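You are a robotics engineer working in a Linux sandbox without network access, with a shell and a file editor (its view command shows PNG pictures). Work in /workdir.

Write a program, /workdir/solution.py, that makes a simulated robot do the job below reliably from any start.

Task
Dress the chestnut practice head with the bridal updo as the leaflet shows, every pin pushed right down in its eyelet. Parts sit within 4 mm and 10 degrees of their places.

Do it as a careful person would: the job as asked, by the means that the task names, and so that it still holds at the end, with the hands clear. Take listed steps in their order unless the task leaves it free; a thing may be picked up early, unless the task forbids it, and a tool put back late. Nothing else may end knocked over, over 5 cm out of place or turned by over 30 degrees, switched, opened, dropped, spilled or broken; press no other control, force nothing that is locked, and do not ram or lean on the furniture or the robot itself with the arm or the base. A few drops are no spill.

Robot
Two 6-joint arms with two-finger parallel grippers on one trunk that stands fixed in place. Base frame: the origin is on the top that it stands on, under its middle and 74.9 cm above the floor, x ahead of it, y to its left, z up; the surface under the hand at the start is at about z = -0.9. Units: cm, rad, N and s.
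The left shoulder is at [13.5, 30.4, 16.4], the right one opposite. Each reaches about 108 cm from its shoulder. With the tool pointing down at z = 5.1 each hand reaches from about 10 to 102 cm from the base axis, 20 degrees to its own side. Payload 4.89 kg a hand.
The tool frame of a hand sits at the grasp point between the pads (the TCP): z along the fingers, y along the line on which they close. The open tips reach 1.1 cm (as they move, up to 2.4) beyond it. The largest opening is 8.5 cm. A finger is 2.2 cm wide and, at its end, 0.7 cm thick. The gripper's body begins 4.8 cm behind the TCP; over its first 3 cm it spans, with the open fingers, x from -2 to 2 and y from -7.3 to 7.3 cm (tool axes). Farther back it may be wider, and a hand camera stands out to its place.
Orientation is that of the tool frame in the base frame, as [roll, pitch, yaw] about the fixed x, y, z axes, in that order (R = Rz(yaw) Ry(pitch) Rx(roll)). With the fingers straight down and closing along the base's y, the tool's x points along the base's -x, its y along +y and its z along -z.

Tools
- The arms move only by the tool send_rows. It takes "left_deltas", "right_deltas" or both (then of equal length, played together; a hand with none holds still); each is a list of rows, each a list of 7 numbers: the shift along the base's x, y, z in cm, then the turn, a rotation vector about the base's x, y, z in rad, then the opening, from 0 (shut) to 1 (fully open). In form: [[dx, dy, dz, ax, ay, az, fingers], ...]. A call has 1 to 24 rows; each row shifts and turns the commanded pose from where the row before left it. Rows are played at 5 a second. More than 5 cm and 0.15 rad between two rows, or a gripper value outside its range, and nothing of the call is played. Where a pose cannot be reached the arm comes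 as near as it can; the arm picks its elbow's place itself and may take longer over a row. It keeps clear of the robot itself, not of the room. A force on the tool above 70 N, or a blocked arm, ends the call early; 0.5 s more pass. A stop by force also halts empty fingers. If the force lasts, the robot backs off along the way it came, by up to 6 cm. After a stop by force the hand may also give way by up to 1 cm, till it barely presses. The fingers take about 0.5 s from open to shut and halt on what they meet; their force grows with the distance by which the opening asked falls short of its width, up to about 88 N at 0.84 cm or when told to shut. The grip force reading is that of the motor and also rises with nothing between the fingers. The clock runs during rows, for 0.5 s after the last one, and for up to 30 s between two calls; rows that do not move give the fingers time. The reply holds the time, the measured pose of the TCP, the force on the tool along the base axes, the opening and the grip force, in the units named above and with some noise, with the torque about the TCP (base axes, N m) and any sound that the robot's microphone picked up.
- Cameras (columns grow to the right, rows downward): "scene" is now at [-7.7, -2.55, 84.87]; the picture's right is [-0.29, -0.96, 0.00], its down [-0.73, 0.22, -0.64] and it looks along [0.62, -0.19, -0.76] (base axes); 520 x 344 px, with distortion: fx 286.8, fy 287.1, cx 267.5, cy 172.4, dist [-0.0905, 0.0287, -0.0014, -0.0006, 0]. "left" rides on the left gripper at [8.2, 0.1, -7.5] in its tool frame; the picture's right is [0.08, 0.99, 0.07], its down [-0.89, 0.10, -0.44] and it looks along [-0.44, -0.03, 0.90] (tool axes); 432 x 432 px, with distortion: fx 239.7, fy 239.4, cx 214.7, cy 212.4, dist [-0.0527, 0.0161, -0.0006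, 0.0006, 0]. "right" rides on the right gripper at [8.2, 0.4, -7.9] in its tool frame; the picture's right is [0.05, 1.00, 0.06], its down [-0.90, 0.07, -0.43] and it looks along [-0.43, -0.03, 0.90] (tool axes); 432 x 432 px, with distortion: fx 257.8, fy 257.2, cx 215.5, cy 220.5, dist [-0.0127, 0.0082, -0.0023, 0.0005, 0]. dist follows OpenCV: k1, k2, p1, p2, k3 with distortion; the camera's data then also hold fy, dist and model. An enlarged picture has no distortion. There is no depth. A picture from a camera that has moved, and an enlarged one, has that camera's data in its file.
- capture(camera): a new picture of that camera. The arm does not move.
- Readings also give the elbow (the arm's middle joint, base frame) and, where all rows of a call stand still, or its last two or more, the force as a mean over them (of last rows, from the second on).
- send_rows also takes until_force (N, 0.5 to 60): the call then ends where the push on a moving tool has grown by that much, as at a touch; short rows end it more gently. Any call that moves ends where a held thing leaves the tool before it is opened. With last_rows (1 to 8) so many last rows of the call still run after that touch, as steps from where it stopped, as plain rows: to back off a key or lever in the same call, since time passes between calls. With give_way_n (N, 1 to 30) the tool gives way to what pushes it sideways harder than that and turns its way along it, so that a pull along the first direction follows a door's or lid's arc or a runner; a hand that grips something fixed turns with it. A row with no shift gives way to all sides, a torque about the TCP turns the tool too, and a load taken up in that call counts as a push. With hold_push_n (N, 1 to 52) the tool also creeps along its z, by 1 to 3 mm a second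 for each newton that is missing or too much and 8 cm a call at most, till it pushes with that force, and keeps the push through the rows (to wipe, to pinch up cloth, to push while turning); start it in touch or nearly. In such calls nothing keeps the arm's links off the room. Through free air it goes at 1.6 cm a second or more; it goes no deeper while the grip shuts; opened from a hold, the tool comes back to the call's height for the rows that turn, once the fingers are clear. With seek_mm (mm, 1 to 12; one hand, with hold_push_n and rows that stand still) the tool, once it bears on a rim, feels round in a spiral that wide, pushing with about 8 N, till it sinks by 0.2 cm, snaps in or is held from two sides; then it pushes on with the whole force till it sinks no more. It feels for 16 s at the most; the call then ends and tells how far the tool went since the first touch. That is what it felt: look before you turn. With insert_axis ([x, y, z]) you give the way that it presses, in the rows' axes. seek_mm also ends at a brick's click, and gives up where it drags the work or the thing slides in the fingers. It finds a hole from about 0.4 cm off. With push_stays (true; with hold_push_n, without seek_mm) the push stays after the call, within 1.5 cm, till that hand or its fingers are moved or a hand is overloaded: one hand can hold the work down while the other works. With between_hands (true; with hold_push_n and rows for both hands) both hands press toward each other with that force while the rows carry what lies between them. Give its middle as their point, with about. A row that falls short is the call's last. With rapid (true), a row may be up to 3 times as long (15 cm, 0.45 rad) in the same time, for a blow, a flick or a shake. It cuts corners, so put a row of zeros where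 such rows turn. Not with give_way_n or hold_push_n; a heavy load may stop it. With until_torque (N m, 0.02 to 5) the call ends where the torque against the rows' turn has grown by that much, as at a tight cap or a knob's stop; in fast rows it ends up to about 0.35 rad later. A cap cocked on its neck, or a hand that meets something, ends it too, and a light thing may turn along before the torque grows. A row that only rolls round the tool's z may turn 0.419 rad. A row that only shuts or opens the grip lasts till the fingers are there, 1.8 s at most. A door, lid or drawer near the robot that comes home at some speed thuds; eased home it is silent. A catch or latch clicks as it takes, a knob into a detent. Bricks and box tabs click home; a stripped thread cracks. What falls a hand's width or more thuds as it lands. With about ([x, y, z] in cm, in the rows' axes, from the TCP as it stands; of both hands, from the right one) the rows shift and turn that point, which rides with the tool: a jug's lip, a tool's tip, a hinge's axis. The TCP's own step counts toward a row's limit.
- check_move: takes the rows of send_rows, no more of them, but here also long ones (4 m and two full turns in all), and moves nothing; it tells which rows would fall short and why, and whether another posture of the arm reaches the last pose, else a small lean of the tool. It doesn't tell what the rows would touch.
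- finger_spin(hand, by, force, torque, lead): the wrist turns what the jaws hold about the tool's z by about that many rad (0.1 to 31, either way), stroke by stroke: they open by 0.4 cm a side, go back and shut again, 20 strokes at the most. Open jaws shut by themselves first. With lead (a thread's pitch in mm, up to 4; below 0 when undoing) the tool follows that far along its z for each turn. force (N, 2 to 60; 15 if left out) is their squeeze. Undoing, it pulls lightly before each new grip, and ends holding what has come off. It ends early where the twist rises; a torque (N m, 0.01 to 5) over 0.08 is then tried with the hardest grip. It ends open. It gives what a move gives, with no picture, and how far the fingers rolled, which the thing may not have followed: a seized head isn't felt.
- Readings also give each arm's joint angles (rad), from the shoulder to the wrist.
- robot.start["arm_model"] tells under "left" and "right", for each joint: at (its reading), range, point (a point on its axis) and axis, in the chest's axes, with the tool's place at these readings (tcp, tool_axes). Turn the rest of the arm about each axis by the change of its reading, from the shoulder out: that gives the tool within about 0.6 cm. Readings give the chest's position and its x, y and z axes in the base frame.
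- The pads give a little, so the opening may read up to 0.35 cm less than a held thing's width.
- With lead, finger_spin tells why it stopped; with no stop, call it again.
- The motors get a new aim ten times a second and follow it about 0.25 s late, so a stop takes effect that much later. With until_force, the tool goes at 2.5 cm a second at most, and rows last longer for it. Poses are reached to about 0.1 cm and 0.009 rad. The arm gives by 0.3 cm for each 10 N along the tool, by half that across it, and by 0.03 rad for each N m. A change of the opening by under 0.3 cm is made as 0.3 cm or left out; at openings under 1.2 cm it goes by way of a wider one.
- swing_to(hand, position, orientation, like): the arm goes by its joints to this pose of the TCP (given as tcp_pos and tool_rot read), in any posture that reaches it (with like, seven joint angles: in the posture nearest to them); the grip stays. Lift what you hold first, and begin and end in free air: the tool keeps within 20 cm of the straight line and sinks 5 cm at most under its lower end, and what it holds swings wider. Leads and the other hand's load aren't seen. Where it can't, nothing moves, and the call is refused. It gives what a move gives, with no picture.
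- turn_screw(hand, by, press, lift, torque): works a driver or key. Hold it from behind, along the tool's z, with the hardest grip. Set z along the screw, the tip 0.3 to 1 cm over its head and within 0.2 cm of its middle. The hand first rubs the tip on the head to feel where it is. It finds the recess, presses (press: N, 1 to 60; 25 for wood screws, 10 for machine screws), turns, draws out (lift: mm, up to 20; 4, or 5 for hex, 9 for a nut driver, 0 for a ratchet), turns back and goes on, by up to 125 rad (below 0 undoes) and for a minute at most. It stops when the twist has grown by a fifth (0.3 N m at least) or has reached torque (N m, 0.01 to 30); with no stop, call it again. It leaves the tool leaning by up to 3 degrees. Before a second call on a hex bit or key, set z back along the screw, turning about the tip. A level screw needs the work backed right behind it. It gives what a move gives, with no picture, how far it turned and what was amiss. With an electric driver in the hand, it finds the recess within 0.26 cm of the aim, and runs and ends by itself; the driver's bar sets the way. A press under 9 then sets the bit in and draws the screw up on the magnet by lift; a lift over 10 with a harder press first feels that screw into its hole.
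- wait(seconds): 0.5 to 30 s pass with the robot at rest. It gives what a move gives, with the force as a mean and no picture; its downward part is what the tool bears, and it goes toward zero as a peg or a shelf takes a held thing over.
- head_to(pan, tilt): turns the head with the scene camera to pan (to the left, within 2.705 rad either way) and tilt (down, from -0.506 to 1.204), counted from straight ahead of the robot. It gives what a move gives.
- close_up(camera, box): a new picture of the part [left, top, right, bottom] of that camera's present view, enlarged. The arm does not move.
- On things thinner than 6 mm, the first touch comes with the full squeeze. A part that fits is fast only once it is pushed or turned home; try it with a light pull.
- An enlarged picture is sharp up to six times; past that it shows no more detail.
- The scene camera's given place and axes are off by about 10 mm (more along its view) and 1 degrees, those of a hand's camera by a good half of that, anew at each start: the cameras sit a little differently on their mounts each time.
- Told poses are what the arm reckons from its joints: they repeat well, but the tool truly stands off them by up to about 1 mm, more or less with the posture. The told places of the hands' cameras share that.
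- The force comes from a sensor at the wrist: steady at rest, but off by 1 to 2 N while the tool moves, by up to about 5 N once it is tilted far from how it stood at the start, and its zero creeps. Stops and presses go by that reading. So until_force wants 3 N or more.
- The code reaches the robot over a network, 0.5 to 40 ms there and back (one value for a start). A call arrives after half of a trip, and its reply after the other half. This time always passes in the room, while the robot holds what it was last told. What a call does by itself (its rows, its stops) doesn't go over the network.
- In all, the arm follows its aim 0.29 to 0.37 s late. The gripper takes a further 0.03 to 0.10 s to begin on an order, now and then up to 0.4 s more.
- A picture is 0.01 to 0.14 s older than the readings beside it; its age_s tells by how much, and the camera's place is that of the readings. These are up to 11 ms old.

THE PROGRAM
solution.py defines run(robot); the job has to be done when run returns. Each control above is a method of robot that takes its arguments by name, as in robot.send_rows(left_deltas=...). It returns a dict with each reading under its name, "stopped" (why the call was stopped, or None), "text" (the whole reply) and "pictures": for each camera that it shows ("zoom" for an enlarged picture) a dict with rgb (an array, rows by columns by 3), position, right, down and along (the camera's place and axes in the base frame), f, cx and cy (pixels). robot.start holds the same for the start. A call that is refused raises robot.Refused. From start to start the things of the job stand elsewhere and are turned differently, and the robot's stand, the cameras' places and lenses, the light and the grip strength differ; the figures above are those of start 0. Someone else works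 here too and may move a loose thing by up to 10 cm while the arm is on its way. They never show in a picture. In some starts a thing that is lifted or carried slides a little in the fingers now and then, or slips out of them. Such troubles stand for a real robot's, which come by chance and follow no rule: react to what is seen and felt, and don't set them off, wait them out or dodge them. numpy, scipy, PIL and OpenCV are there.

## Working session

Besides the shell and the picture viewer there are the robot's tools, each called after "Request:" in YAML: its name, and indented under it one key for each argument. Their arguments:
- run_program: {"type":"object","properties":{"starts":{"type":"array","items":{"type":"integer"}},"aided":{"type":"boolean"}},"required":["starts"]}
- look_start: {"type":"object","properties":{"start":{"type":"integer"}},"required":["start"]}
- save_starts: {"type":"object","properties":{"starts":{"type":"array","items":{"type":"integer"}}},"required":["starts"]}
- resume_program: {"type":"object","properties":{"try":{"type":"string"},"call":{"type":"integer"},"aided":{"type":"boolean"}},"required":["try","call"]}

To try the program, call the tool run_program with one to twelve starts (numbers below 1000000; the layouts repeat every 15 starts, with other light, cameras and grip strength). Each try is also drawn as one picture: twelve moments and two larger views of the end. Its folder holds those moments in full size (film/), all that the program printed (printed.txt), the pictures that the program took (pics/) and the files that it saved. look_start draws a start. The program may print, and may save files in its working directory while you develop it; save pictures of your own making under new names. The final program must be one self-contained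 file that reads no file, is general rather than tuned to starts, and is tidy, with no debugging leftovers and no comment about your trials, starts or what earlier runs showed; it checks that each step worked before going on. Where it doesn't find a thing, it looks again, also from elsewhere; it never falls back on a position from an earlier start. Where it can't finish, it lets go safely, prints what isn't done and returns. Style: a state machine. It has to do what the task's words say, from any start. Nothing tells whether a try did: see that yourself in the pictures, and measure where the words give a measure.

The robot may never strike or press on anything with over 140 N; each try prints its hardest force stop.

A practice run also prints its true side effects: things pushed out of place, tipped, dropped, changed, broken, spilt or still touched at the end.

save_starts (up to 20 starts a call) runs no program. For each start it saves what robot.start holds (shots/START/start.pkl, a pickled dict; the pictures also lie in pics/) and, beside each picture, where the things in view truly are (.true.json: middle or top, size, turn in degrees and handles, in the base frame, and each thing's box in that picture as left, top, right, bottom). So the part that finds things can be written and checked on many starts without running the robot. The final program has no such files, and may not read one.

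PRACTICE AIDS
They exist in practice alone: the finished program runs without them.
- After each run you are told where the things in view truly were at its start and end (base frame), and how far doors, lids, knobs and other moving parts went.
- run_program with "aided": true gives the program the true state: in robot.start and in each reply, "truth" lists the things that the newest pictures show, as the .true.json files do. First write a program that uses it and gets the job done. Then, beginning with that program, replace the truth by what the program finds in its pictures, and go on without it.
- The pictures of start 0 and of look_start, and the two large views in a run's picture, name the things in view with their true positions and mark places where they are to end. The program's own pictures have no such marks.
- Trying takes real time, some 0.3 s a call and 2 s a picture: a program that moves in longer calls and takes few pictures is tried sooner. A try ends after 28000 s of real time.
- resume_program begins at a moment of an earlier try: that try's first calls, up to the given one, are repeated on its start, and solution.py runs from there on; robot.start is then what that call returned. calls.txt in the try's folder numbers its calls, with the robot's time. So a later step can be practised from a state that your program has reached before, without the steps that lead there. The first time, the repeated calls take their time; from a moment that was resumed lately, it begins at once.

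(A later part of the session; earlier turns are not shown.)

Request:
run_program:
  starts: [15,17,18,19,21,22,23,24,25,26,27,28]
  aided: true

```text
start 15: the program ran to its end; ended at 243 s after 179 calls; force stops 0; side effects: none; picture: runs/022_start15/film.png
truly, at the start (base frame, cm): hair bun middle [63.2, -26.2, 0.7], turned -125.0 degrees; plait ring middle [66.1, 6.3, 0.1], turned 84.0 degrees; pin curl middle [54.5, -37.6, 1.1], turned 35.0 degrees; pin curl middle [80.0, -50.0, 0.3], turned 38.0 degrees; pin curl middle [68.0, -66.3, 1.1], turned -161.0 degrees; pin curl middle [79.0, -42.3, 0.3], turned -39.0 degrees; pin curl middle [61.3, -42.6, 1.1], turned 83.0 degrees; pearl pin middle [89.9, 4.1, 2.1], turned 127.0 degrees; blossom pin middle [84.4, -0.8, -0.3], turned 163.0 degrees; pearl pin middle [91.8, 8.0, 2.1], turned 148.0 degrees; blossom pin middle [87.8, 10.0, 1.9], turned -54.0 degrees; pearl pin middle [93.8, 12.0, 2.1], turned 137.0 degrees; blossom pin middle [88.4, 16.3, 1.9], turned -178.0 degrees; pearl pin middle [95.7, 16.0, 2.1], turned -172.0 degrees; rose pin middle [60.2, -52.6, -0.1], turned 77.0 degrees; leaflet middle [39.7, -44.1, 12.5], turned 75.0 degrees
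truly, at the end (base frame, cm): hair bun middle [63.2, -26.2, 0.7], turned -125.0 degrees; plait ring middle [66.1, 6.3, 0.1], turned 84.0 degrees; pin curl middle [54.5, -37.6, 1.1], turned 35.0 degrees; pin curl middle [80.0, -50.0, 0.3], turned 38.0 degrees; pin curl middle [68.0, -66.3, 1.1], turned -161.0 degrees; pin curl middle [79.0, -42.3, 0.3], turned -39.0 degrees; pin curl middle [61.3, -42.6, 1.1], turned 83.0 degrees; pearl pin middle [89.9, 4.1, 2.1], turned 127.0 degrees; blossom pin middle [84.4, -0.8, -0.3], turned 163.0 degrees; pearl pin middle [91.8, 8.0, 2.1], turned 148.0 degrees; blossom pin middle [87.8, 10.0, 1.9], turned -54.0 degrees; pearl pin middle [93.8, 12.0, 2.1], turned 137.0 degrees; blossom pin middle [88.4, 16.3, 1.9], turned -178.0 degrees; pearl pin middle [95.7, 16.0, 2.1], turned -172.0 degrees; rose pin middle [60.2, -52.6, -0.1], turned 77.0 degrees; pin holder middle [73.6, -56.4, 0.7], turned 81.0 degrees
[ 77.53 -20.5   20.72] [0.032 0.031 0.023 0.039 0.024 0.032 0.033 0.007 0.018]
[ 77.54 -20.45  20.73] [0.064 0.013 0.028 0.013 0.022 0.026 0.024 0.022 0.01 ]

start 17: the program ran to its end; ended at 223 s after 168 calls; force stops 0; side effects: none; picture: runs/022_start17/film.png
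truly, at the start (base frame, cm): hair bun middle [82.8, -11.8, 0.9], turned -110.0 degrees; plait ring middle [57.6, 14.5, 0.3], turned 69.0 degrees; pin curl middle [81.4, -19.8, 0.5], turned -14.0 degrees; pin curl middle [73.6, -33.0, 1.4], turned -125.0 degrees; pin curl middle [67.8, -17.9, 1.4], turned -65.0 degrees; pin curl middle [66.4, -10.6, 1.4], turned 180.0 degrees; pin curl middle [86.3, -41.2, 1.4], turned -36.0 degrees; pearl pin middle [83.2, 19.3, 2.6], turned 167.0 degrees; blossom pin middle [78.1, 19.0, 2.4], turned 129.0 degrees; pearl pin middle [82.8, 24.4, 2.6], turned -57.0 degrees; blossom pin middle [77.8, 24.0, 2.4], turned -48.0 degrees; pearl pin middle [82.5, 29.4, 2.6], turned -156.0 degrees; blossom pin middle [77.4, 29.1, 2.4], turned 144.0 degrees; pearl pin middle [82.2, 34.5, 2.6], turned 10.0 degrees; blossom pin middle [77.1, 34.1, 2.4], turned 173.0 degrees; rose pin middle [75.0, -27.8, 0.1], turned -142.0 degrees
truly, at the end (base frame, cm): hair bun middle [82.8, -11.8, 0.9], turned -110.0 degrees; plait ring middle [57.6, 14.5, 0.3], turned 69.0 degrees; pin curl middle [81.4, -19.8, 0.5], turned -14.0 degrees; pin curl middle [73.6, -33.0, 1.4], turned -125.0 degrees; pin curl middle [67.8, -17.9, 1.4], turned -65.0 degrees; pin curl middle [66.4, -10.6, 1.4], turned 180.0 degrees; pin curl middle [86.3, -41.2, 1.4], turned -36.0 degrees; pearl pin middle [83.2, 19.3, 2.6], turned 167.0 degrees; blossom pin middle [78.1, 19.0, 2.4], turned 129.0 degrees; pearl pin middle [82.8, 24.4, 2.6], turned -57.0 degrees; blossom pin middle [77.8, 24.0, 2.4], turned -48.0 degrees; pearl pin middle [82.5, 29.4, 2.6], turned -156.0 degrees; blossom pin middle [77.4, 29.1, 2.4], turned 144.0 degrees; pearl pin middle [82.2, 34.5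, 2.6], turned 10.0 degrees; blossom pin middle [77.1, 34.1, 2.4], turned 173.0 degrees; rose pin middle [75.0, -27.8, 0.1], turned -142.0 degrees
[77.03  1.11 23.86] [0.042 0.034 0.012 0.011 0.034 0.018 0.022 0.006 0.018]
[77.02  1.14 23.75] [0.024 0.019 0.004 0.019 0.016 0.027 0.013 0.014 0.008]

start 18: the program ran to its end; ended at 243 s after 175 calls; force stops 0; side effects: none; picture: runs/022_start18/film.png
truly, at the start (base frame, cm): hair bun middle [62.3, -25.7, 1.3], turned -15.0 degrees; plait ring middle [67.0, 10.3, 0.8], turned 91.0 degrees; pin curl middle [89.3, -19.2, 1.0], turned -57.0 degrees; pin curl middle [82.2, -53.2, 1.0], turned 106.0 degrees; pin curl middle [76.3, -20.6, 1.0], turned -145.0 degrees; pin curl middle [89.0, -25.0, 1.0], turned 51.0 degrees; pin curl middle [58.8, -2.5, 1.0], turned 38.0 degrees; pearl pin middle [85.3, 17.3, 2.8], turned 177.0 degrees; blossom pin middle [80.9, 17.1, 2.6], turned 124.0 degrees; pearl pin middle [85.1, 21.8, 2.8], turned -8.0 degrees; blossom pin middle [80.7, 21.6, 2.6], turned 126.0 degrees; pearl pin middle [84.9, 26.2, 2.8], turned -138.0 degrees; blossom pin middle [80.5, 26.0, 2.6], turned -58.0 degrees; pearl pin middle [84.7, 30.7, 2.8], turned -159.0 degrees; blossom pin middle [83.6, 38.8, 0.7], turned -40.0 degrees; rose pin middle [71.0, -17.2, 0.6], turned -139.0 degrees
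truly, at the end (base frame, cm): hair bun middle [62.3, -25.7, 1.3], turned -15.0 degrees; plait ring middle [67.0, 10.3, 0.8], turned 91.0 degrees; pin curl middle [89.3, -19.2, 1.0], turned -57.0 degrees; pin curl middle [82.2, -53.2, 1.0], turned 106.0 degrees; pin curl middle [76.3, -20.6, 1.0], turned -145.0 degrees; pin curl middle [89.0, -25.0, 1.0], turned 51.0 degrees; pin curl middle [58.8, -2.5, 1.0], turned 38.0 degrees; pearl pin middle [85.3, 17.3, 2.8], turned 177.0 degrees; blossom pin middle [80.9, 17.1, 2.6], turned 124.0 degrees; pearl pin middle [85.1, 21.8, 2.8], turned -8.0 degrees; blossom pin middle [80.7, 21.6, 2.6], turned 126.0 degrees; pearl pin middle [84.9, 26.2, 2.8], turned -138.0 degrees; blossom pin middle [80.5, 26.0, 2.6], turned -58.0 degrees; pearl pin middle [84.7, 30.7, 2.8], turned -159.0 degrees; blossom pin middle [83.6, 38.8, 0.7], turned -40.0 degrees; rose pin middle [71.0, -17.2, 0.6], turned -139.0 degrees
[79.13 -7.79 21.51] [0.013 0.027 0.014 0.022 0.005 0.021 0.021 0.029 0.036]
[79.13 -7.81 21.5 ] [0.055 0.02  0.017 0.015 0.038 0.024 0.012 0.025 0.025]

start 19: the program ran to its end; ended at 240 s after 179 calls; force stops 0; side effects: none; picture: runs/022_start19/film.png
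truly, at the start (base frame, cm): hair bun middle [73.4, -16.9, 1.3], turned 151.0 degrees; plait ring middle [58.7, 24.8, 0.7], turned 122.0 degrees; pin curl middle [91.2, 3.8, 1.8], turned 128.0 degrees; pin curl middle [96.3, 1.1, 1.8], turned -83.0 degrees; pin curl middle [85.2, -0.1, 1.8], turned -159.0 degrees; pin curl middle [79.7, -30.1, 1.8], turned -47.0 degrees; pin curl middle [91.4, -4.2, 1.8], turned -156.0 degrees; pearl pin middle [86.6, 42.6, 2.9], turned 119.0 degrees; blossom pin middle [82.4, 40.3, 2.7], turned 64.0 degrees; blossom pin middle [78.5, 42.3, 2.7], turned -174.0 degrees; pearl pin middle [81.9, 50.8, 2.9], turned 177.0 degrees; blossom pin middle [77.8, 48.5, 2.7], turned 158.0 degrees; pearl pin middle [79.6, 55.0, 2.9], turned 18.0 degrees; blossom pin middle [72.9, 52.5, 2.7], turned 134.0 degrees; rose pin middle [82.7, -20.8, 0.5], turned -165.0 degrees; leaflet middle [53.6, -23.4, 12.8], turned 92.0 degrees
truly, at the end (base frame, cm): hair bun middle [73.4, -16.9, 1.3], turned 151.0 degrees; plait ring middle [58.7, 24.8, 0.7], turned 122.0 degrees; pin curl middle [91.2, 3.8, 1.8], turned 128.0 degrees; pin curl middle [96.3, 1.1, 1.8], turned -83.0 degrees; pin curl middle [85.2, -0.1, 1.8], turned -159.0 degrees; pin curl middle [79.7, -30.1, 1.8], turned -47.0 degrees; pin curl middle [91.4, -4.2, 1.8], turned -156.0 degrees; pearl pin middle [86.6, 42.6, 2.9], turned 119.0 degrees; blossom pin middle [82.4, 40.3, 2.7], turned 64.0 degrees; pearl pin middle [84.2, 46.7, 2.9], turned -179.0 degrees; blossom pin middle [78.5, 42.3, 2.7], turned -174.0 degrees; pearl pin middle [81.9, 50.8, 2.9], turned 177.0 degrees; blossom pin middle [77.8, 48.5, 2.7], turned 158.0 degrees; pearl pin middle [79.6, 55.0, 2.9], turned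 18.0 degrees; blossom pin middle [72.9, 52.5, 2.7], turned 134.0 degrees; rose pin middle [82.7, -20.8, 0.5], turned -165.0 degrees
[82.26 12.69 22.62] [0.022 0.009 0.014 0.021 0.004 0.031 0.02  0.019 0.011]
[82.29 12.75 22.65] [0.025 0.007 0.002 0.006 0.006 0.018 0.019 0.015 0.02 ]

start 21: the program ran to its end; ended at 232 s after 166 calls; force stops 0; side effects: none; picture: runs/022_start21/film.png
truly, at the start (base frame, cm): hair bun middle [60.5, 17.4, 1.2], turned 15.0 degrees; plait ring middle [60.2, 32.4, 0.5], turned 123.0 degrees; pin curl middle [72.7, -20.2, 1.6], turned -107.0 degrees; pin curl middle [79.0, -7.3, 0.7], turned -160.0 degrees; pin curl middle [84.0, -8.8, 0.7], turned 177.0 degrees; pin curl middle [87.0, 4.3, 1.6], turned -38.0 degrees; pin curl middle [101.9, -36.3, 1.6], turned -176.0 degrees; pearl pin middle [84.1, 31.5, 2.9], turned -179.0 degrees; blossom pin middle [79.0, 31.5, 2.7], turned 85.0 degrees; pearl pin middle [84.2, 36.6, 2.9], turned -53.0 degrees; blossom pin middle [79.1, 36.6, 2.7], turned -20.0 degrees; pearl pin middle [84.2, 41.7, 2.9], turned 60.0 degrees; blossom pin middle [79.1, 41.7, 2.7], turned 89.0 degrees; rose pin middle [89.8, -20.2, 4.0], turned -61.0 degrees; leaflet middle [46.8, -27.2, 12.8], turned 97.0 degrees
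truly, at the end (base frame, cm): hair bun middle [60.5, 17.4, 1.2], turned 15.0 degrees; plait ring middle [60.2, 32.4, 0.5], turned 123.0 degrees; pin curl middle [72.7, -20.2, 1.6], turned -107.0 degrees; pin curl middle [79.0, -7.3, 0.7], turned -160.0 degrees; pin curl middle [84.0, -8.8, 0.7], turned 177.0 degrees; pin curl middle [87.0, 4.3, 1.6], turned -38.0 degrees; pin curl middle [101.9, -36.3, 1.6], turned -176.0 degrees; pearl pin middle [84.1, 31.5, 2.9], turned -179.0 degrees; blossom pin middle [79.0, 31.5, 2.7], turned 85.0 degrees; pearl pin middle [84.2, 36.6, 2.9], turned -53.0 degrees; blossom pin middle [79.1, 36.6, 2.7], turned -20.0 degrees; pearl pin middle [84.2, 41.7, 2.9], turned 60.0 degrees; blossom pin middle [79.1, 41.7, 2.7], turned 89.0 degrees; pearl pin middle [84.2, 46.8, 2.9], turned -8.0 degrees; blossom pin middle [79.1, 46.8, 2.7], turned 9.0 degrees; rose pin middle [89.8, -20.2, 4.0], turned -61.0 degrees
[80.53 10.9  24.25] [0.027 0.013 0.023 0.005 0.007 0.007 0.009 0.021 0.01 ]
[80.43 11.01 24.27] [0.033 0.032 0.008 0.009 0.013 0.008 0.018 0.009 0.009]

start 22: the program ran to its end; ended at 240 s after 173 calls; force stops 0; side effects: none; picture: runs/022_start22/film.png
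truly, at the start (base frame, cm): hair bun middle [66.2, -14.4, 1.4], turned 7.0 degrees; plait ring middle [62.1, 30.3, 0.9], turned 97.0 degrees; pin curl middle [84.2, -5.1, 1.8], turned 5.0 degrees; pin curl middle [84.6, 1.5, 1.8], turned 47.0 degrees; pin curl middle [80.1, -25.4, 1.8], turned -147.0 degrees; pin curl middle [87.0, -40.8, 1.8], turned 149.0 degrees; pin curl middle [67.0, 1.0, 1.8], turned -5.0 degrees; pearl pin middle [85.1, 36.1, 2.9], turned -55.0 degrees; blossom pin middle [81.9, 33.0, 2.7], turned 21.0 degrees; pearl pin middle [82.0, 39.3, 2.9], turned -7.0 degrees; blossom pin middle [78.8, 36.2, 2.7], turned 70.0 degrees; pearl pin middle [78.8, 42.5, 2.9], turned 137.0 degrees; blossom pin middle [75.7, 39.3, 2.7], turned 148.0 degrees; pearl pin middle [75.7, 45.6, 2.9], turned -46.0 degrees; blossom pin middle [60.5, 57.6, 0.4], turned -129.0 degrees; rose pin middle [83.6, -3.2, 0.6], turned -79.0 degrees
truly, at the end (base frame, cm): hair bun middle [66.2, -14.4, 1.4], turned 7.0 degrees; plait ring middle [62.1, 30.3, 0.9], turned 97.0 degrees; pin curl middle [84.2, -5.1, 1.8], turned 5.0 degrees; pin curl middle [84.6, 1.5, 1.8], turned 47.0 degrees; pin curl middle [80.1, -25.4, 1.8], turned -147.0 degrees; pin curl middle [67.0, 1.0, 1.8], turned -5.0 degrees; pearl pin middle [85.1, 36.1, 2.9], turned -55.0 degrees; blossom pin middle [81.9, 33.0, 2.7], turned 21.0 degrees; pearl pin middle [82.0, 39.3, 2.9], turned -7.0 degrees; blossom pin middle [78.8, 36.2, 2.7], turned 70.0 degrees; pearl pin middle [78.8, 42.5, 2.9], turned 137.0 degrees; blossom pin middle [75.7, 39.3, 2.7], turned 148.0 degrees; pearl pin middle [75.7, 45.6, 2.9], turned -46.0 degrees; blossom pin middle [60.5, 57.6, 0.4], turned -129.0 degrees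; rose pin middle [83.6, -3.2, 0.6], turned -79.0 degrees; pin holder middle [86.7, -21.4, 1.4], turned -95.0 degrees
[76.72 13.25 21.45] [0.03  0.025 0.023 0.016 0.012 0.013 0.01  0.019 0.017]
[76.75 13.23 21.55] [0.011 0.009 0.022 0.013 0.039 0.019 0.018 0.014 0.02 ]

start 23: the program ran to its end; ended at 223 s after 175 calls; force stops 0; side effects: none; picture: runs/022_start23/film.png
truly, at the start (base frame, cm): hair bun middle [75.2, -1.9, 0.9], turned -103.0 degrees; plait ring middle [53.8, 34.1, 0.3], turned 107.0 degrees; pin curl middle [63.1, -12.0, 0.5], turned -179.0 degrees; pin curl middle [81.2, -35.3, 1.4], turned 82.0 degrees; pin curl middle [68.4, -24.6, 0.5], turned 38.0 degrees; pin curl middle [95.5, -5.0, 0.5], turned -104.0 degrees; pin curl middle [88.7, -4.8, 0.5], turned 143.0 degrees; pearl pin middle [80.8, 37.5, 2.6], turned 136.0 degrees; blossom pin middle [77.0, 33.6, -0.2], turned 101.0 degrees; pearl pin middle [80.6, 42.5, 2.6], turned 23.0 degrees; blossom pin middle [75.6, 42.3, 2.4], turned 62.0 degrees; blossom pin middle [75.4, 47.3, 2.4], turned -82.0 degrees; pearl pin middle [80.3, 52.5, 2.6], turned -56.0 degrees; blossom pin middle [73.5, 62.2, 0.2], turned -171.0 degrees; rose pin middle [65.1, 5.2, 0.1], turned 122.0 degrees; leaflet middle [46.9, -19.3, 11.6], turned 116.0 degrees
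truly, at the end (base frame, cm): hair bun middle [75.2, -1.9, 0.9], turned -103.0 degrees; plait ring middle [53.8, 34.1, 0.3], turned 107.0 degrees; pin curl middle [63.1, -12.0, 0.5], turned -179.0 degrees; pin curl middle [68.4, -24.6, 0.5], turned 38.0 degrees; pin curl middle [95.5, -5.0, 0.5], turned -104.0 degrees; pin curl middle [88.7, -4.8, 0.5], turned 143.0 degrees; pearl pin middle [80.8, 37.5, 2.6], turned 136.0 degrees; blossom pin middle [77.0, 33.6, -0.2], turned 101.0 degrees; pearl pin middle [80.6, 42.5, 2.6], turned 23.0 degrees; blossom pin middle [75.6, 42.3, 2.4], turned 62.0 degrees; pearl pin middle [80.5, 47.5, 2.6], turned -58.0 degrees; blossom pin middle [75.4, 47.3, 2.4], turned -82.0 degrees; pearl pin middle [80.3, 52.5, 2.6], turned -56.0 degrees; blossom pin middle [73.5, 62.2, 0.2], turned -171.0 degrees; rose pin middle [65.1, 5.2, 0.1], turned 122.0 degrees; leaflet middle [46.9, -19.3, 11.6], turned 116.0 degrees
[77.76 16.8  23.57] [0.162 0.012 0.022 0.008 0.069 0.007 0.017 0.018 0.004]
[77.76 16.77 23.55] [0.01  0.011 0.007 0.008 0.006 0.012 0.015 0.011 0.018]

start 24: the program ran to its end; ended at 222 s after 172 calls; force stops 0; side effects: none; picture: runs/022_start24/film.png
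truly, at the start (base frame, cm): hair bun middle [59.9, 15.3, 1.2], turned 114.0 degrees; plait ring middle [52.9, 37.2, 0.6], turned 130.0 degrees; pin curl middle [65.0, 11.6, 1.7], turned -2.0 degrees; pin curl middle [88.1, -27.4, 1.7], turned 64.0 degrees; pin curl middle [79.5, 0.0, 1.7], turned 110.0 degrees; pin curl middle [92.3, -9.0, 1.7], turned -12.0 degrees; pin curl middle [80.3, -33.6, 1.7], turned 120.0 degrees; pearl pin middle [79.5, 46.0, 2.9], turned 128.0 degrees; blossom pin middle [74.9, 44.3, 2.7], turned -37.0 degrees; pearl pin middle [77.8, 50.6, 2.9], turned 119.0 degrees; blossom pin middle [73.1, 48.9, 2.7], turned 110.0 degrees; pearl pin middle [76.0, 55.3, 2.9], turned 45.0 degrees; blossom pin middle [71.4, 53.5, 2.7], turned -108.0 degrees; pearl pin middle [66.9, 68.0, 0.2], turned 59.0 degrees; blossom pin middle [69.7, 58.2, 2.7], turned 47.0 degrees; rose pin middle [73.5, -7.4, 0.4], turned -42.0 degrees
truly, at the end (base frame, cm): hair bun middle [59.9, 15.3, 1.2], turned 114.0 degrees; plait ring middle [52.9, 37.2, 0.6], turned 130.0 degrees; pin curl middle [65.0, 11.6, 1.7], turned -2.0 degrees; pin curl middle [88.1, -27.4, 1.7], turned 64.0 degrees; pin curl middle [79.5, 0.0, 1.7], turned 110.0 degrees; pin curl middle [92.3, -9.0, 1.7], turned -12.0 degrees; pin curl middle [80.3, -33.6, 1.7], turned 120.0 degrees; pearl pin middle [79.5, 46.0, 2.9], turned 128.0 degrees; blossom pin middle [74.9, 44.3, 2.7], turned -37.0 degrees; pearl pin middle [77.8, 50.6, 2.9], turned 119.0 degrees; blossom pin middle [73.1, 48.9, 2.7], turned 110.0 degrees; pearl pin middle [76.0, 55.3, 2.9], turned 45.0 degrees; blossom pin middle [71.4, 53.5, 2.7], turned -108.0 degrees; pearl pin middle [66.9, 68.0, 0.2], turned 59.0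 degrees; blossom pin middle [69.7, 58.2, 2.7], turned 47.0 degrees; rose pin middle [73.5, -7.4, 0.4], turned -42.0 degrees
[75.71 18.16 23.57] [0.01  0.033 0.004 0.018 0.017 0.026 0.023 0.004 0.024]
[75.67 18.1  23.63] [0.014 0.024 0.012 0.004 0.034 0.017 0.009 0.015 0.022]

start 25: the program ran to its end; ended at 219 s after 165 calls; force stops 0; side effects: none; picture: runs/022_start25/film.png
truly, at the start (base frame, cm): hair bun middle [52.0, 11.6, 1.2], turned -154.0 degrees; plait ring middle [63.4, 29.2, 0.6], turned 82.0 degrees; pin curl middle [95.2, -27.6, 0.8], turned 97.0 degrees; pin curl middle [85.3, 10.0, 0.8], turned 7.0 degrees; pin curl middle [64.8, -7.8, 0.8], turned 179.0 degrees; pin curl middle [76.8, -2.3, 0.8], turned -8.0 degrees; pin curl middle [78.2, -33.5, 0.8], turned 60.0 degrees; pearl pin middle [78.2, 49.0, 2.7], turned -122.0 degrees; blossom pin middle [74.3, 46.8, 2.5], turned 34.0 degrees; pearl pin middle [76.0, 53.0, 2.7], turned 173.0 degrees; blossom pin middle [72.0, 50.7, 2.5], turned 119.0 degrees; pearl pin middle [73.7, 56.9, 2.7], turned 164.0 degrees; blossom pin middle [69.8, 54.7, 2.5], turned -50.0 degrees; pearl pin middle [71.5, 60.9, 2.7], turned 126.0 degrees; blossom pin middle [67.5, 58.7, 2.5], turned -69.0 degrees; rose pin middle [78.1, -17.3, 0.4], turned 42.0 degrees
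truly, at the end (base frame, cm): hair bun middle [52.0, 11.6, 1.2], turned -154.0 degrees; plait ring middle [63.4, 29.2, 0.6], turned 82.0 degrees; pin curl middle [95.2, -27.6, 0.8], turned 97.0 degrees; pin curl middle [85.3, 10.0, 0.8], turned 7.0 degrees; pin curl middle [64.8, -7.8, 0.8], turned 179.0 degrees; pin curl middle [76.8, -2.3, 0.8], turned -8.0 degrees; pin curl middle [78.2, -33.5, 0.8], turned 60.0 degrees; pearl pin middle [78.2, 49.0, 2.7], turned -122.0 degrees; blossom pin middle [74.3, 46.8, 2.5], turned 34.0 degrees; pearl pin middle [76.0, 53.0, 2.7], turned 173.0 degrees; blossom pin middle [72.0, 50.7, 2.5], turned 119.0 degrees; pearl pin middle [73.7, 56.9, 2.7], turned 164.0 degrees; blossom pin middle [69.8, 54.7, 2.5], turned -50.0 degrees; pearl pin middle [71.5, 60.9, 2.7], turned 126.0 degrees; blossom pin middle [67.5, 58.7, 2.5], turned -69.0 degrees; rose pin middle [78.1, -17.3, 0.4], turned 42.0 degrees
[75.35 16.53 21.85] [0.039 0.037 0.011 0.019 0.029 0.023 0.025 0.019 0.026]
[75.29 16.53 21.79] [0.016 0.015 0.016 0.019 0.009 0.008 0.018 0.017 0.006]

start 26: the program ran to its end; ended at 226 s after 173 calls; force stops 0; side effects: none; picture: runs/022_start26/film.png
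truly, at the start (base frame, cm): hair bun middle [69.2, -18.0, 1.6], turned -18.0 degrees; plait ring middle [63.4, 18.7, 1.0], turned 104.0 degrees; pin curl middle [65.0, -31.2, 1.2], turned 147.0 degrees; pin curl middle [81.2, -5.9, 1.2], turned -8.0 degrees; pin curl middle [89.8, -32.0, 2.1], turned -7.0 degrees; pin curl middle [90.7, -17.9, 1.9], turned 134.0 degrees; pin curl middle [68.5, -3.3, 2.1], turned 21.0 degrees; pearl pin middle [88.0, 35.2, 3.3], turned 24.0 degrees; blossom pin middle [82.9, 34.7, 3.1], turned 32.0 degrees; pearl pin middle [87.6, 40.3, 3.3], turned 160.0 degrees; blossom pin middle [82.5, 39.8, 3.1], turned -17.0 degrees; blossom pin middle [79.9, 55.3, 0.5], turned 147.0 degrees; rose pin middle [75.2, -37.9, 0.7], turned -142.0 degrees; leaflet middle [51.7, -33.2, 13.7], turned 96.0 degrees
truly, at the end (base frame, cm): hair bun middle [69.2, -18.0, 1.6], turned -18.0 degrees; plait ring middle [63.4, 18.7, 1.0], turned 104.0 degrees; pin curl middle [65.0, -31.2, 1.2], turned 147.0 degrees; pin curl middle [81.2, -5.9, 1.2], turned -8.0 degrees; pin curl middle [89.8, -32.0, 2.1], turned -7.0 degrees; pin curl middle [90.7, -17.9, 1.9], turned 134.0 degrees; pin curl middle [68.5, -3.3, 2.1], turned 21.0 degrees; pearl pin middle [88.0, 35.2, 3.3], turned 24.0 degrees; blossom pin middle [82.9, 34.7, 3.1], turned 32.0 degrees; pearl pin middle [87.6, 40.3, 3.3], turned 160.0 degrees; blossom pin middle [82.5, 39.8, 3.1], turned -17.0 degrees; pearl pin middle [87.1, 45.3, 3.3], turned -81.0 degrees; blossom pin middle [82.0, 44.9, 3.1], turned 71.0 degrees; pearl pin middle [86.6, 50.4, 3.3], turned -174.0 degrees; blossom pin middle [79.9, 55.3, 0.5], turned 147.0 degrees; rose pin middle [75.2, -37.9, 0.7], turned -142.0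 degrees
[79.46  4.91 24.67] [0.009 0.013 0.018 0.003 0.003 0.009 0.008 0.016 0.014]
[79.52  5.   24.72] [0.018 0.012 0.007 0.002 0.007 0.019 0.017 0.012 0.02 ]

start 27: the program ran to its end; ended at 236 s after 172 calls; force stops 0; side effects: none; picture: runs/022_start27/film.png
truly, at the start (base frame, cm): hair bun middle [67.7, -17.3, 1.6], turned 11.0 degrees; plait ring middle [60.7, 11.4, 1.0], turned 84.0 degrees; pin curl middle [81.4, -25.4, 2.1], turned 34.0 degrees; pin curl middle [77.9, -40.5, 2.1], turned -91.0 degrees; pin curl middle [67.6, -37.5, 2.1], turned 75.0 degrees; pin curl middle [88.6, -27.6, 2.1], turned 129.0 degrees; pin curl middle [87.1, -32.6, 2.1], turned -160.0 degrees; pearl pin middle [87.7, 13.8, 3.2], turned -114.0 degrees; blossom pin middle [82.8, 13.1, 3.0], turned -73.0 degrees; pearl pin middle [86.9, 18.7, 3.2], turned 33.0 degrees; blossom pin middle [82.1, 17.9, 3.0], turned 137.0 degrees; pearl pin middle [86.2, 23.5, 3.2], turned 47.0 degrees; blossom pin middle [81.4, 22.8, 3.0], turned 145.0 degrees; pearl pin middle [85.5, 28.4, 3.2], turned 46.0 degrees; blossom pin middle [83.3, 39.0, 1.5], turned -78.0 degrees; rose pin middle [64.6, -5.7, 0.8], turned 60.0 degrees
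truly, at the end (base frame, cm): hair bun middle [67.7, -17.3, 1.6], turned 11.0 degrees; plait ring middle [60.7, 11.4, 1.0], turned 84.0 degrees; pin curl middle [81.4, -25.4, 2.1], turned 34.0 degrees; pin curl middle [77.9, -40.5, 2.1], turned -91.0 degrees; pin curl middle [67.6, -37.5, 2.1], turned 75.0 degrees; pin curl middle [88.6, -27.6, 2.1], turned 129.0 degrees; pin curl middle [87.1, -32.6, 2.1], turned -160.0 degrees; pearl pin middle [87.7, 13.8, 3.2], turned -114.0 degrees; blossom pin middle [82.8, 13.1, 3.0], turned -73.0 degrees; pearl pin middle [86.9, 18.7, 3.2], turned 33.0 degrees; blossom pin middle [82.1, 17.9, 3.0], turned 137.0 degrees; pearl pin middle [86.2, 23.5, 3.2], turned 47.0 degrees; blossom pin middle [81.4, 22.8, 3.0], turned 145.0 degrees; pearl pin middle [85.5, 28.4, 3.2], turned 46.0 degrees; blossom pin middle [83.3, 39.0, 1.5], turned -78.0 degrees; rose pin middle [64.6, -5.7, 0.8], turned 60.0 degrees
[80.15 -6.27 23.78] [0.02  0.031 0.018 0.012 0.007 0.041 0.027 0.025 0.017]
[80.14 -6.21 23.74] [0.011 0.015 0.036 0.022 0.009 0.03  0.019 0.018 0.056]

start 28: the program ran to its end; ended at 231 s after 172 calls; force stops 0; side effects: none; picture: runs/022_start28/film.png
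truly, at the start (base frame, cm): hair bun middle [74.7, -12.4, 1.1], turned 4.0 degrees; plait ring middle [52.8, 18.8, 0.5], turned 136.0 degrees; pin curl middle [80.0, -21.8, 1.9], turned -143.0 degrees; pin curl middle [85.2, -13.2, 0.7], turned -18.0 degrees; pin curl middle [72.4, -31.1, 0.7], turned 100.0 degrees; pin curl middle [63.4, -6.5, 1.5], turned 109.0 degrees; pin curl middle [68.7, -31.0, 1.5], turned -117.0 degrees; pearl pin middle [81.3, 29.8, 2.6], turned -98.0 degrees; blossom pin middle [76.8, 30.2, 2.4], turned -177.0 degrees; pearl pin middle [81.7, 34.2, 2.6], turned -151.0 degrees; blossom pin middle [77.2, 34.6, 2.4], turned 146.0 degrees; pearl pin middle [82.1, 38.7, 2.6], turned -174.0 degrees; blossom pin middle [77.6, 39.0, 2.4], turned -79.0 degrees; pearl pin middle [81.3, 46.8, 1.2], turned 50.0 degrees; blossom pin middle [78.0, 43.5, 2.4], turned 85.0 degrees; rose pin middle [55.4, -8.2, 0.3], turned 156.0 degrees
truly, at the end (base frame, cm): hair bun middle [74.7, -12.4, 1.1], turned 4.0 degrees; plait ring middle [52.8, 18.8, 0.5], turned 136.0 degrees; pin curl middle [80.0, -21.8, 1.9], turned -143.0 degrees; pin curl middle [85.2, -13.2, 0.7], turned -18.0 degrees; pin curl middle [72.4, -31.1, 0.7], turned 100.0 degrees; pin curl middle [63.4, -6.5, 1.5], turned 109.0 degrees; pin curl middle [68.7, -31.0, 1.5], turned -117.0 degrees; pearl pin middle [81.3, 29.8, 2.6], turned -98.0 degrees; blossom pin middle [76.8, 30.2, 2.4], turned -177.0 degrees; pearl pin middle [81.7, 34.2, 2.6], turned -151.0 degrees; blossom pin middle [77.2, 34.6, 2.4], turned 146.0 degrees; pearl pin middle [82.1, 38.7, 2.6], turned -174.0 degrees; blossom pin middle [77.6, 39.0, 2.4], turned -79.0 degrees; blossom pin middle [78.0, 43.5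, 2.4], turned 85.0 degrees; rose pin middle [55.4, -8.2, 0.3], turned 156.0 degrees; leaflet middle [44.3, -32.1, 13.1], turned 95.0 degrees
[76.65  4.46 21.23] [0.01  0.015 0.005 0.006 0.016 0.009 0.005 0.009 0.021]
[76.72  4.42 21.22] [0.047 0.036 0.013 0.02  0.011 0.008 0.03  0.024 0.021]
```

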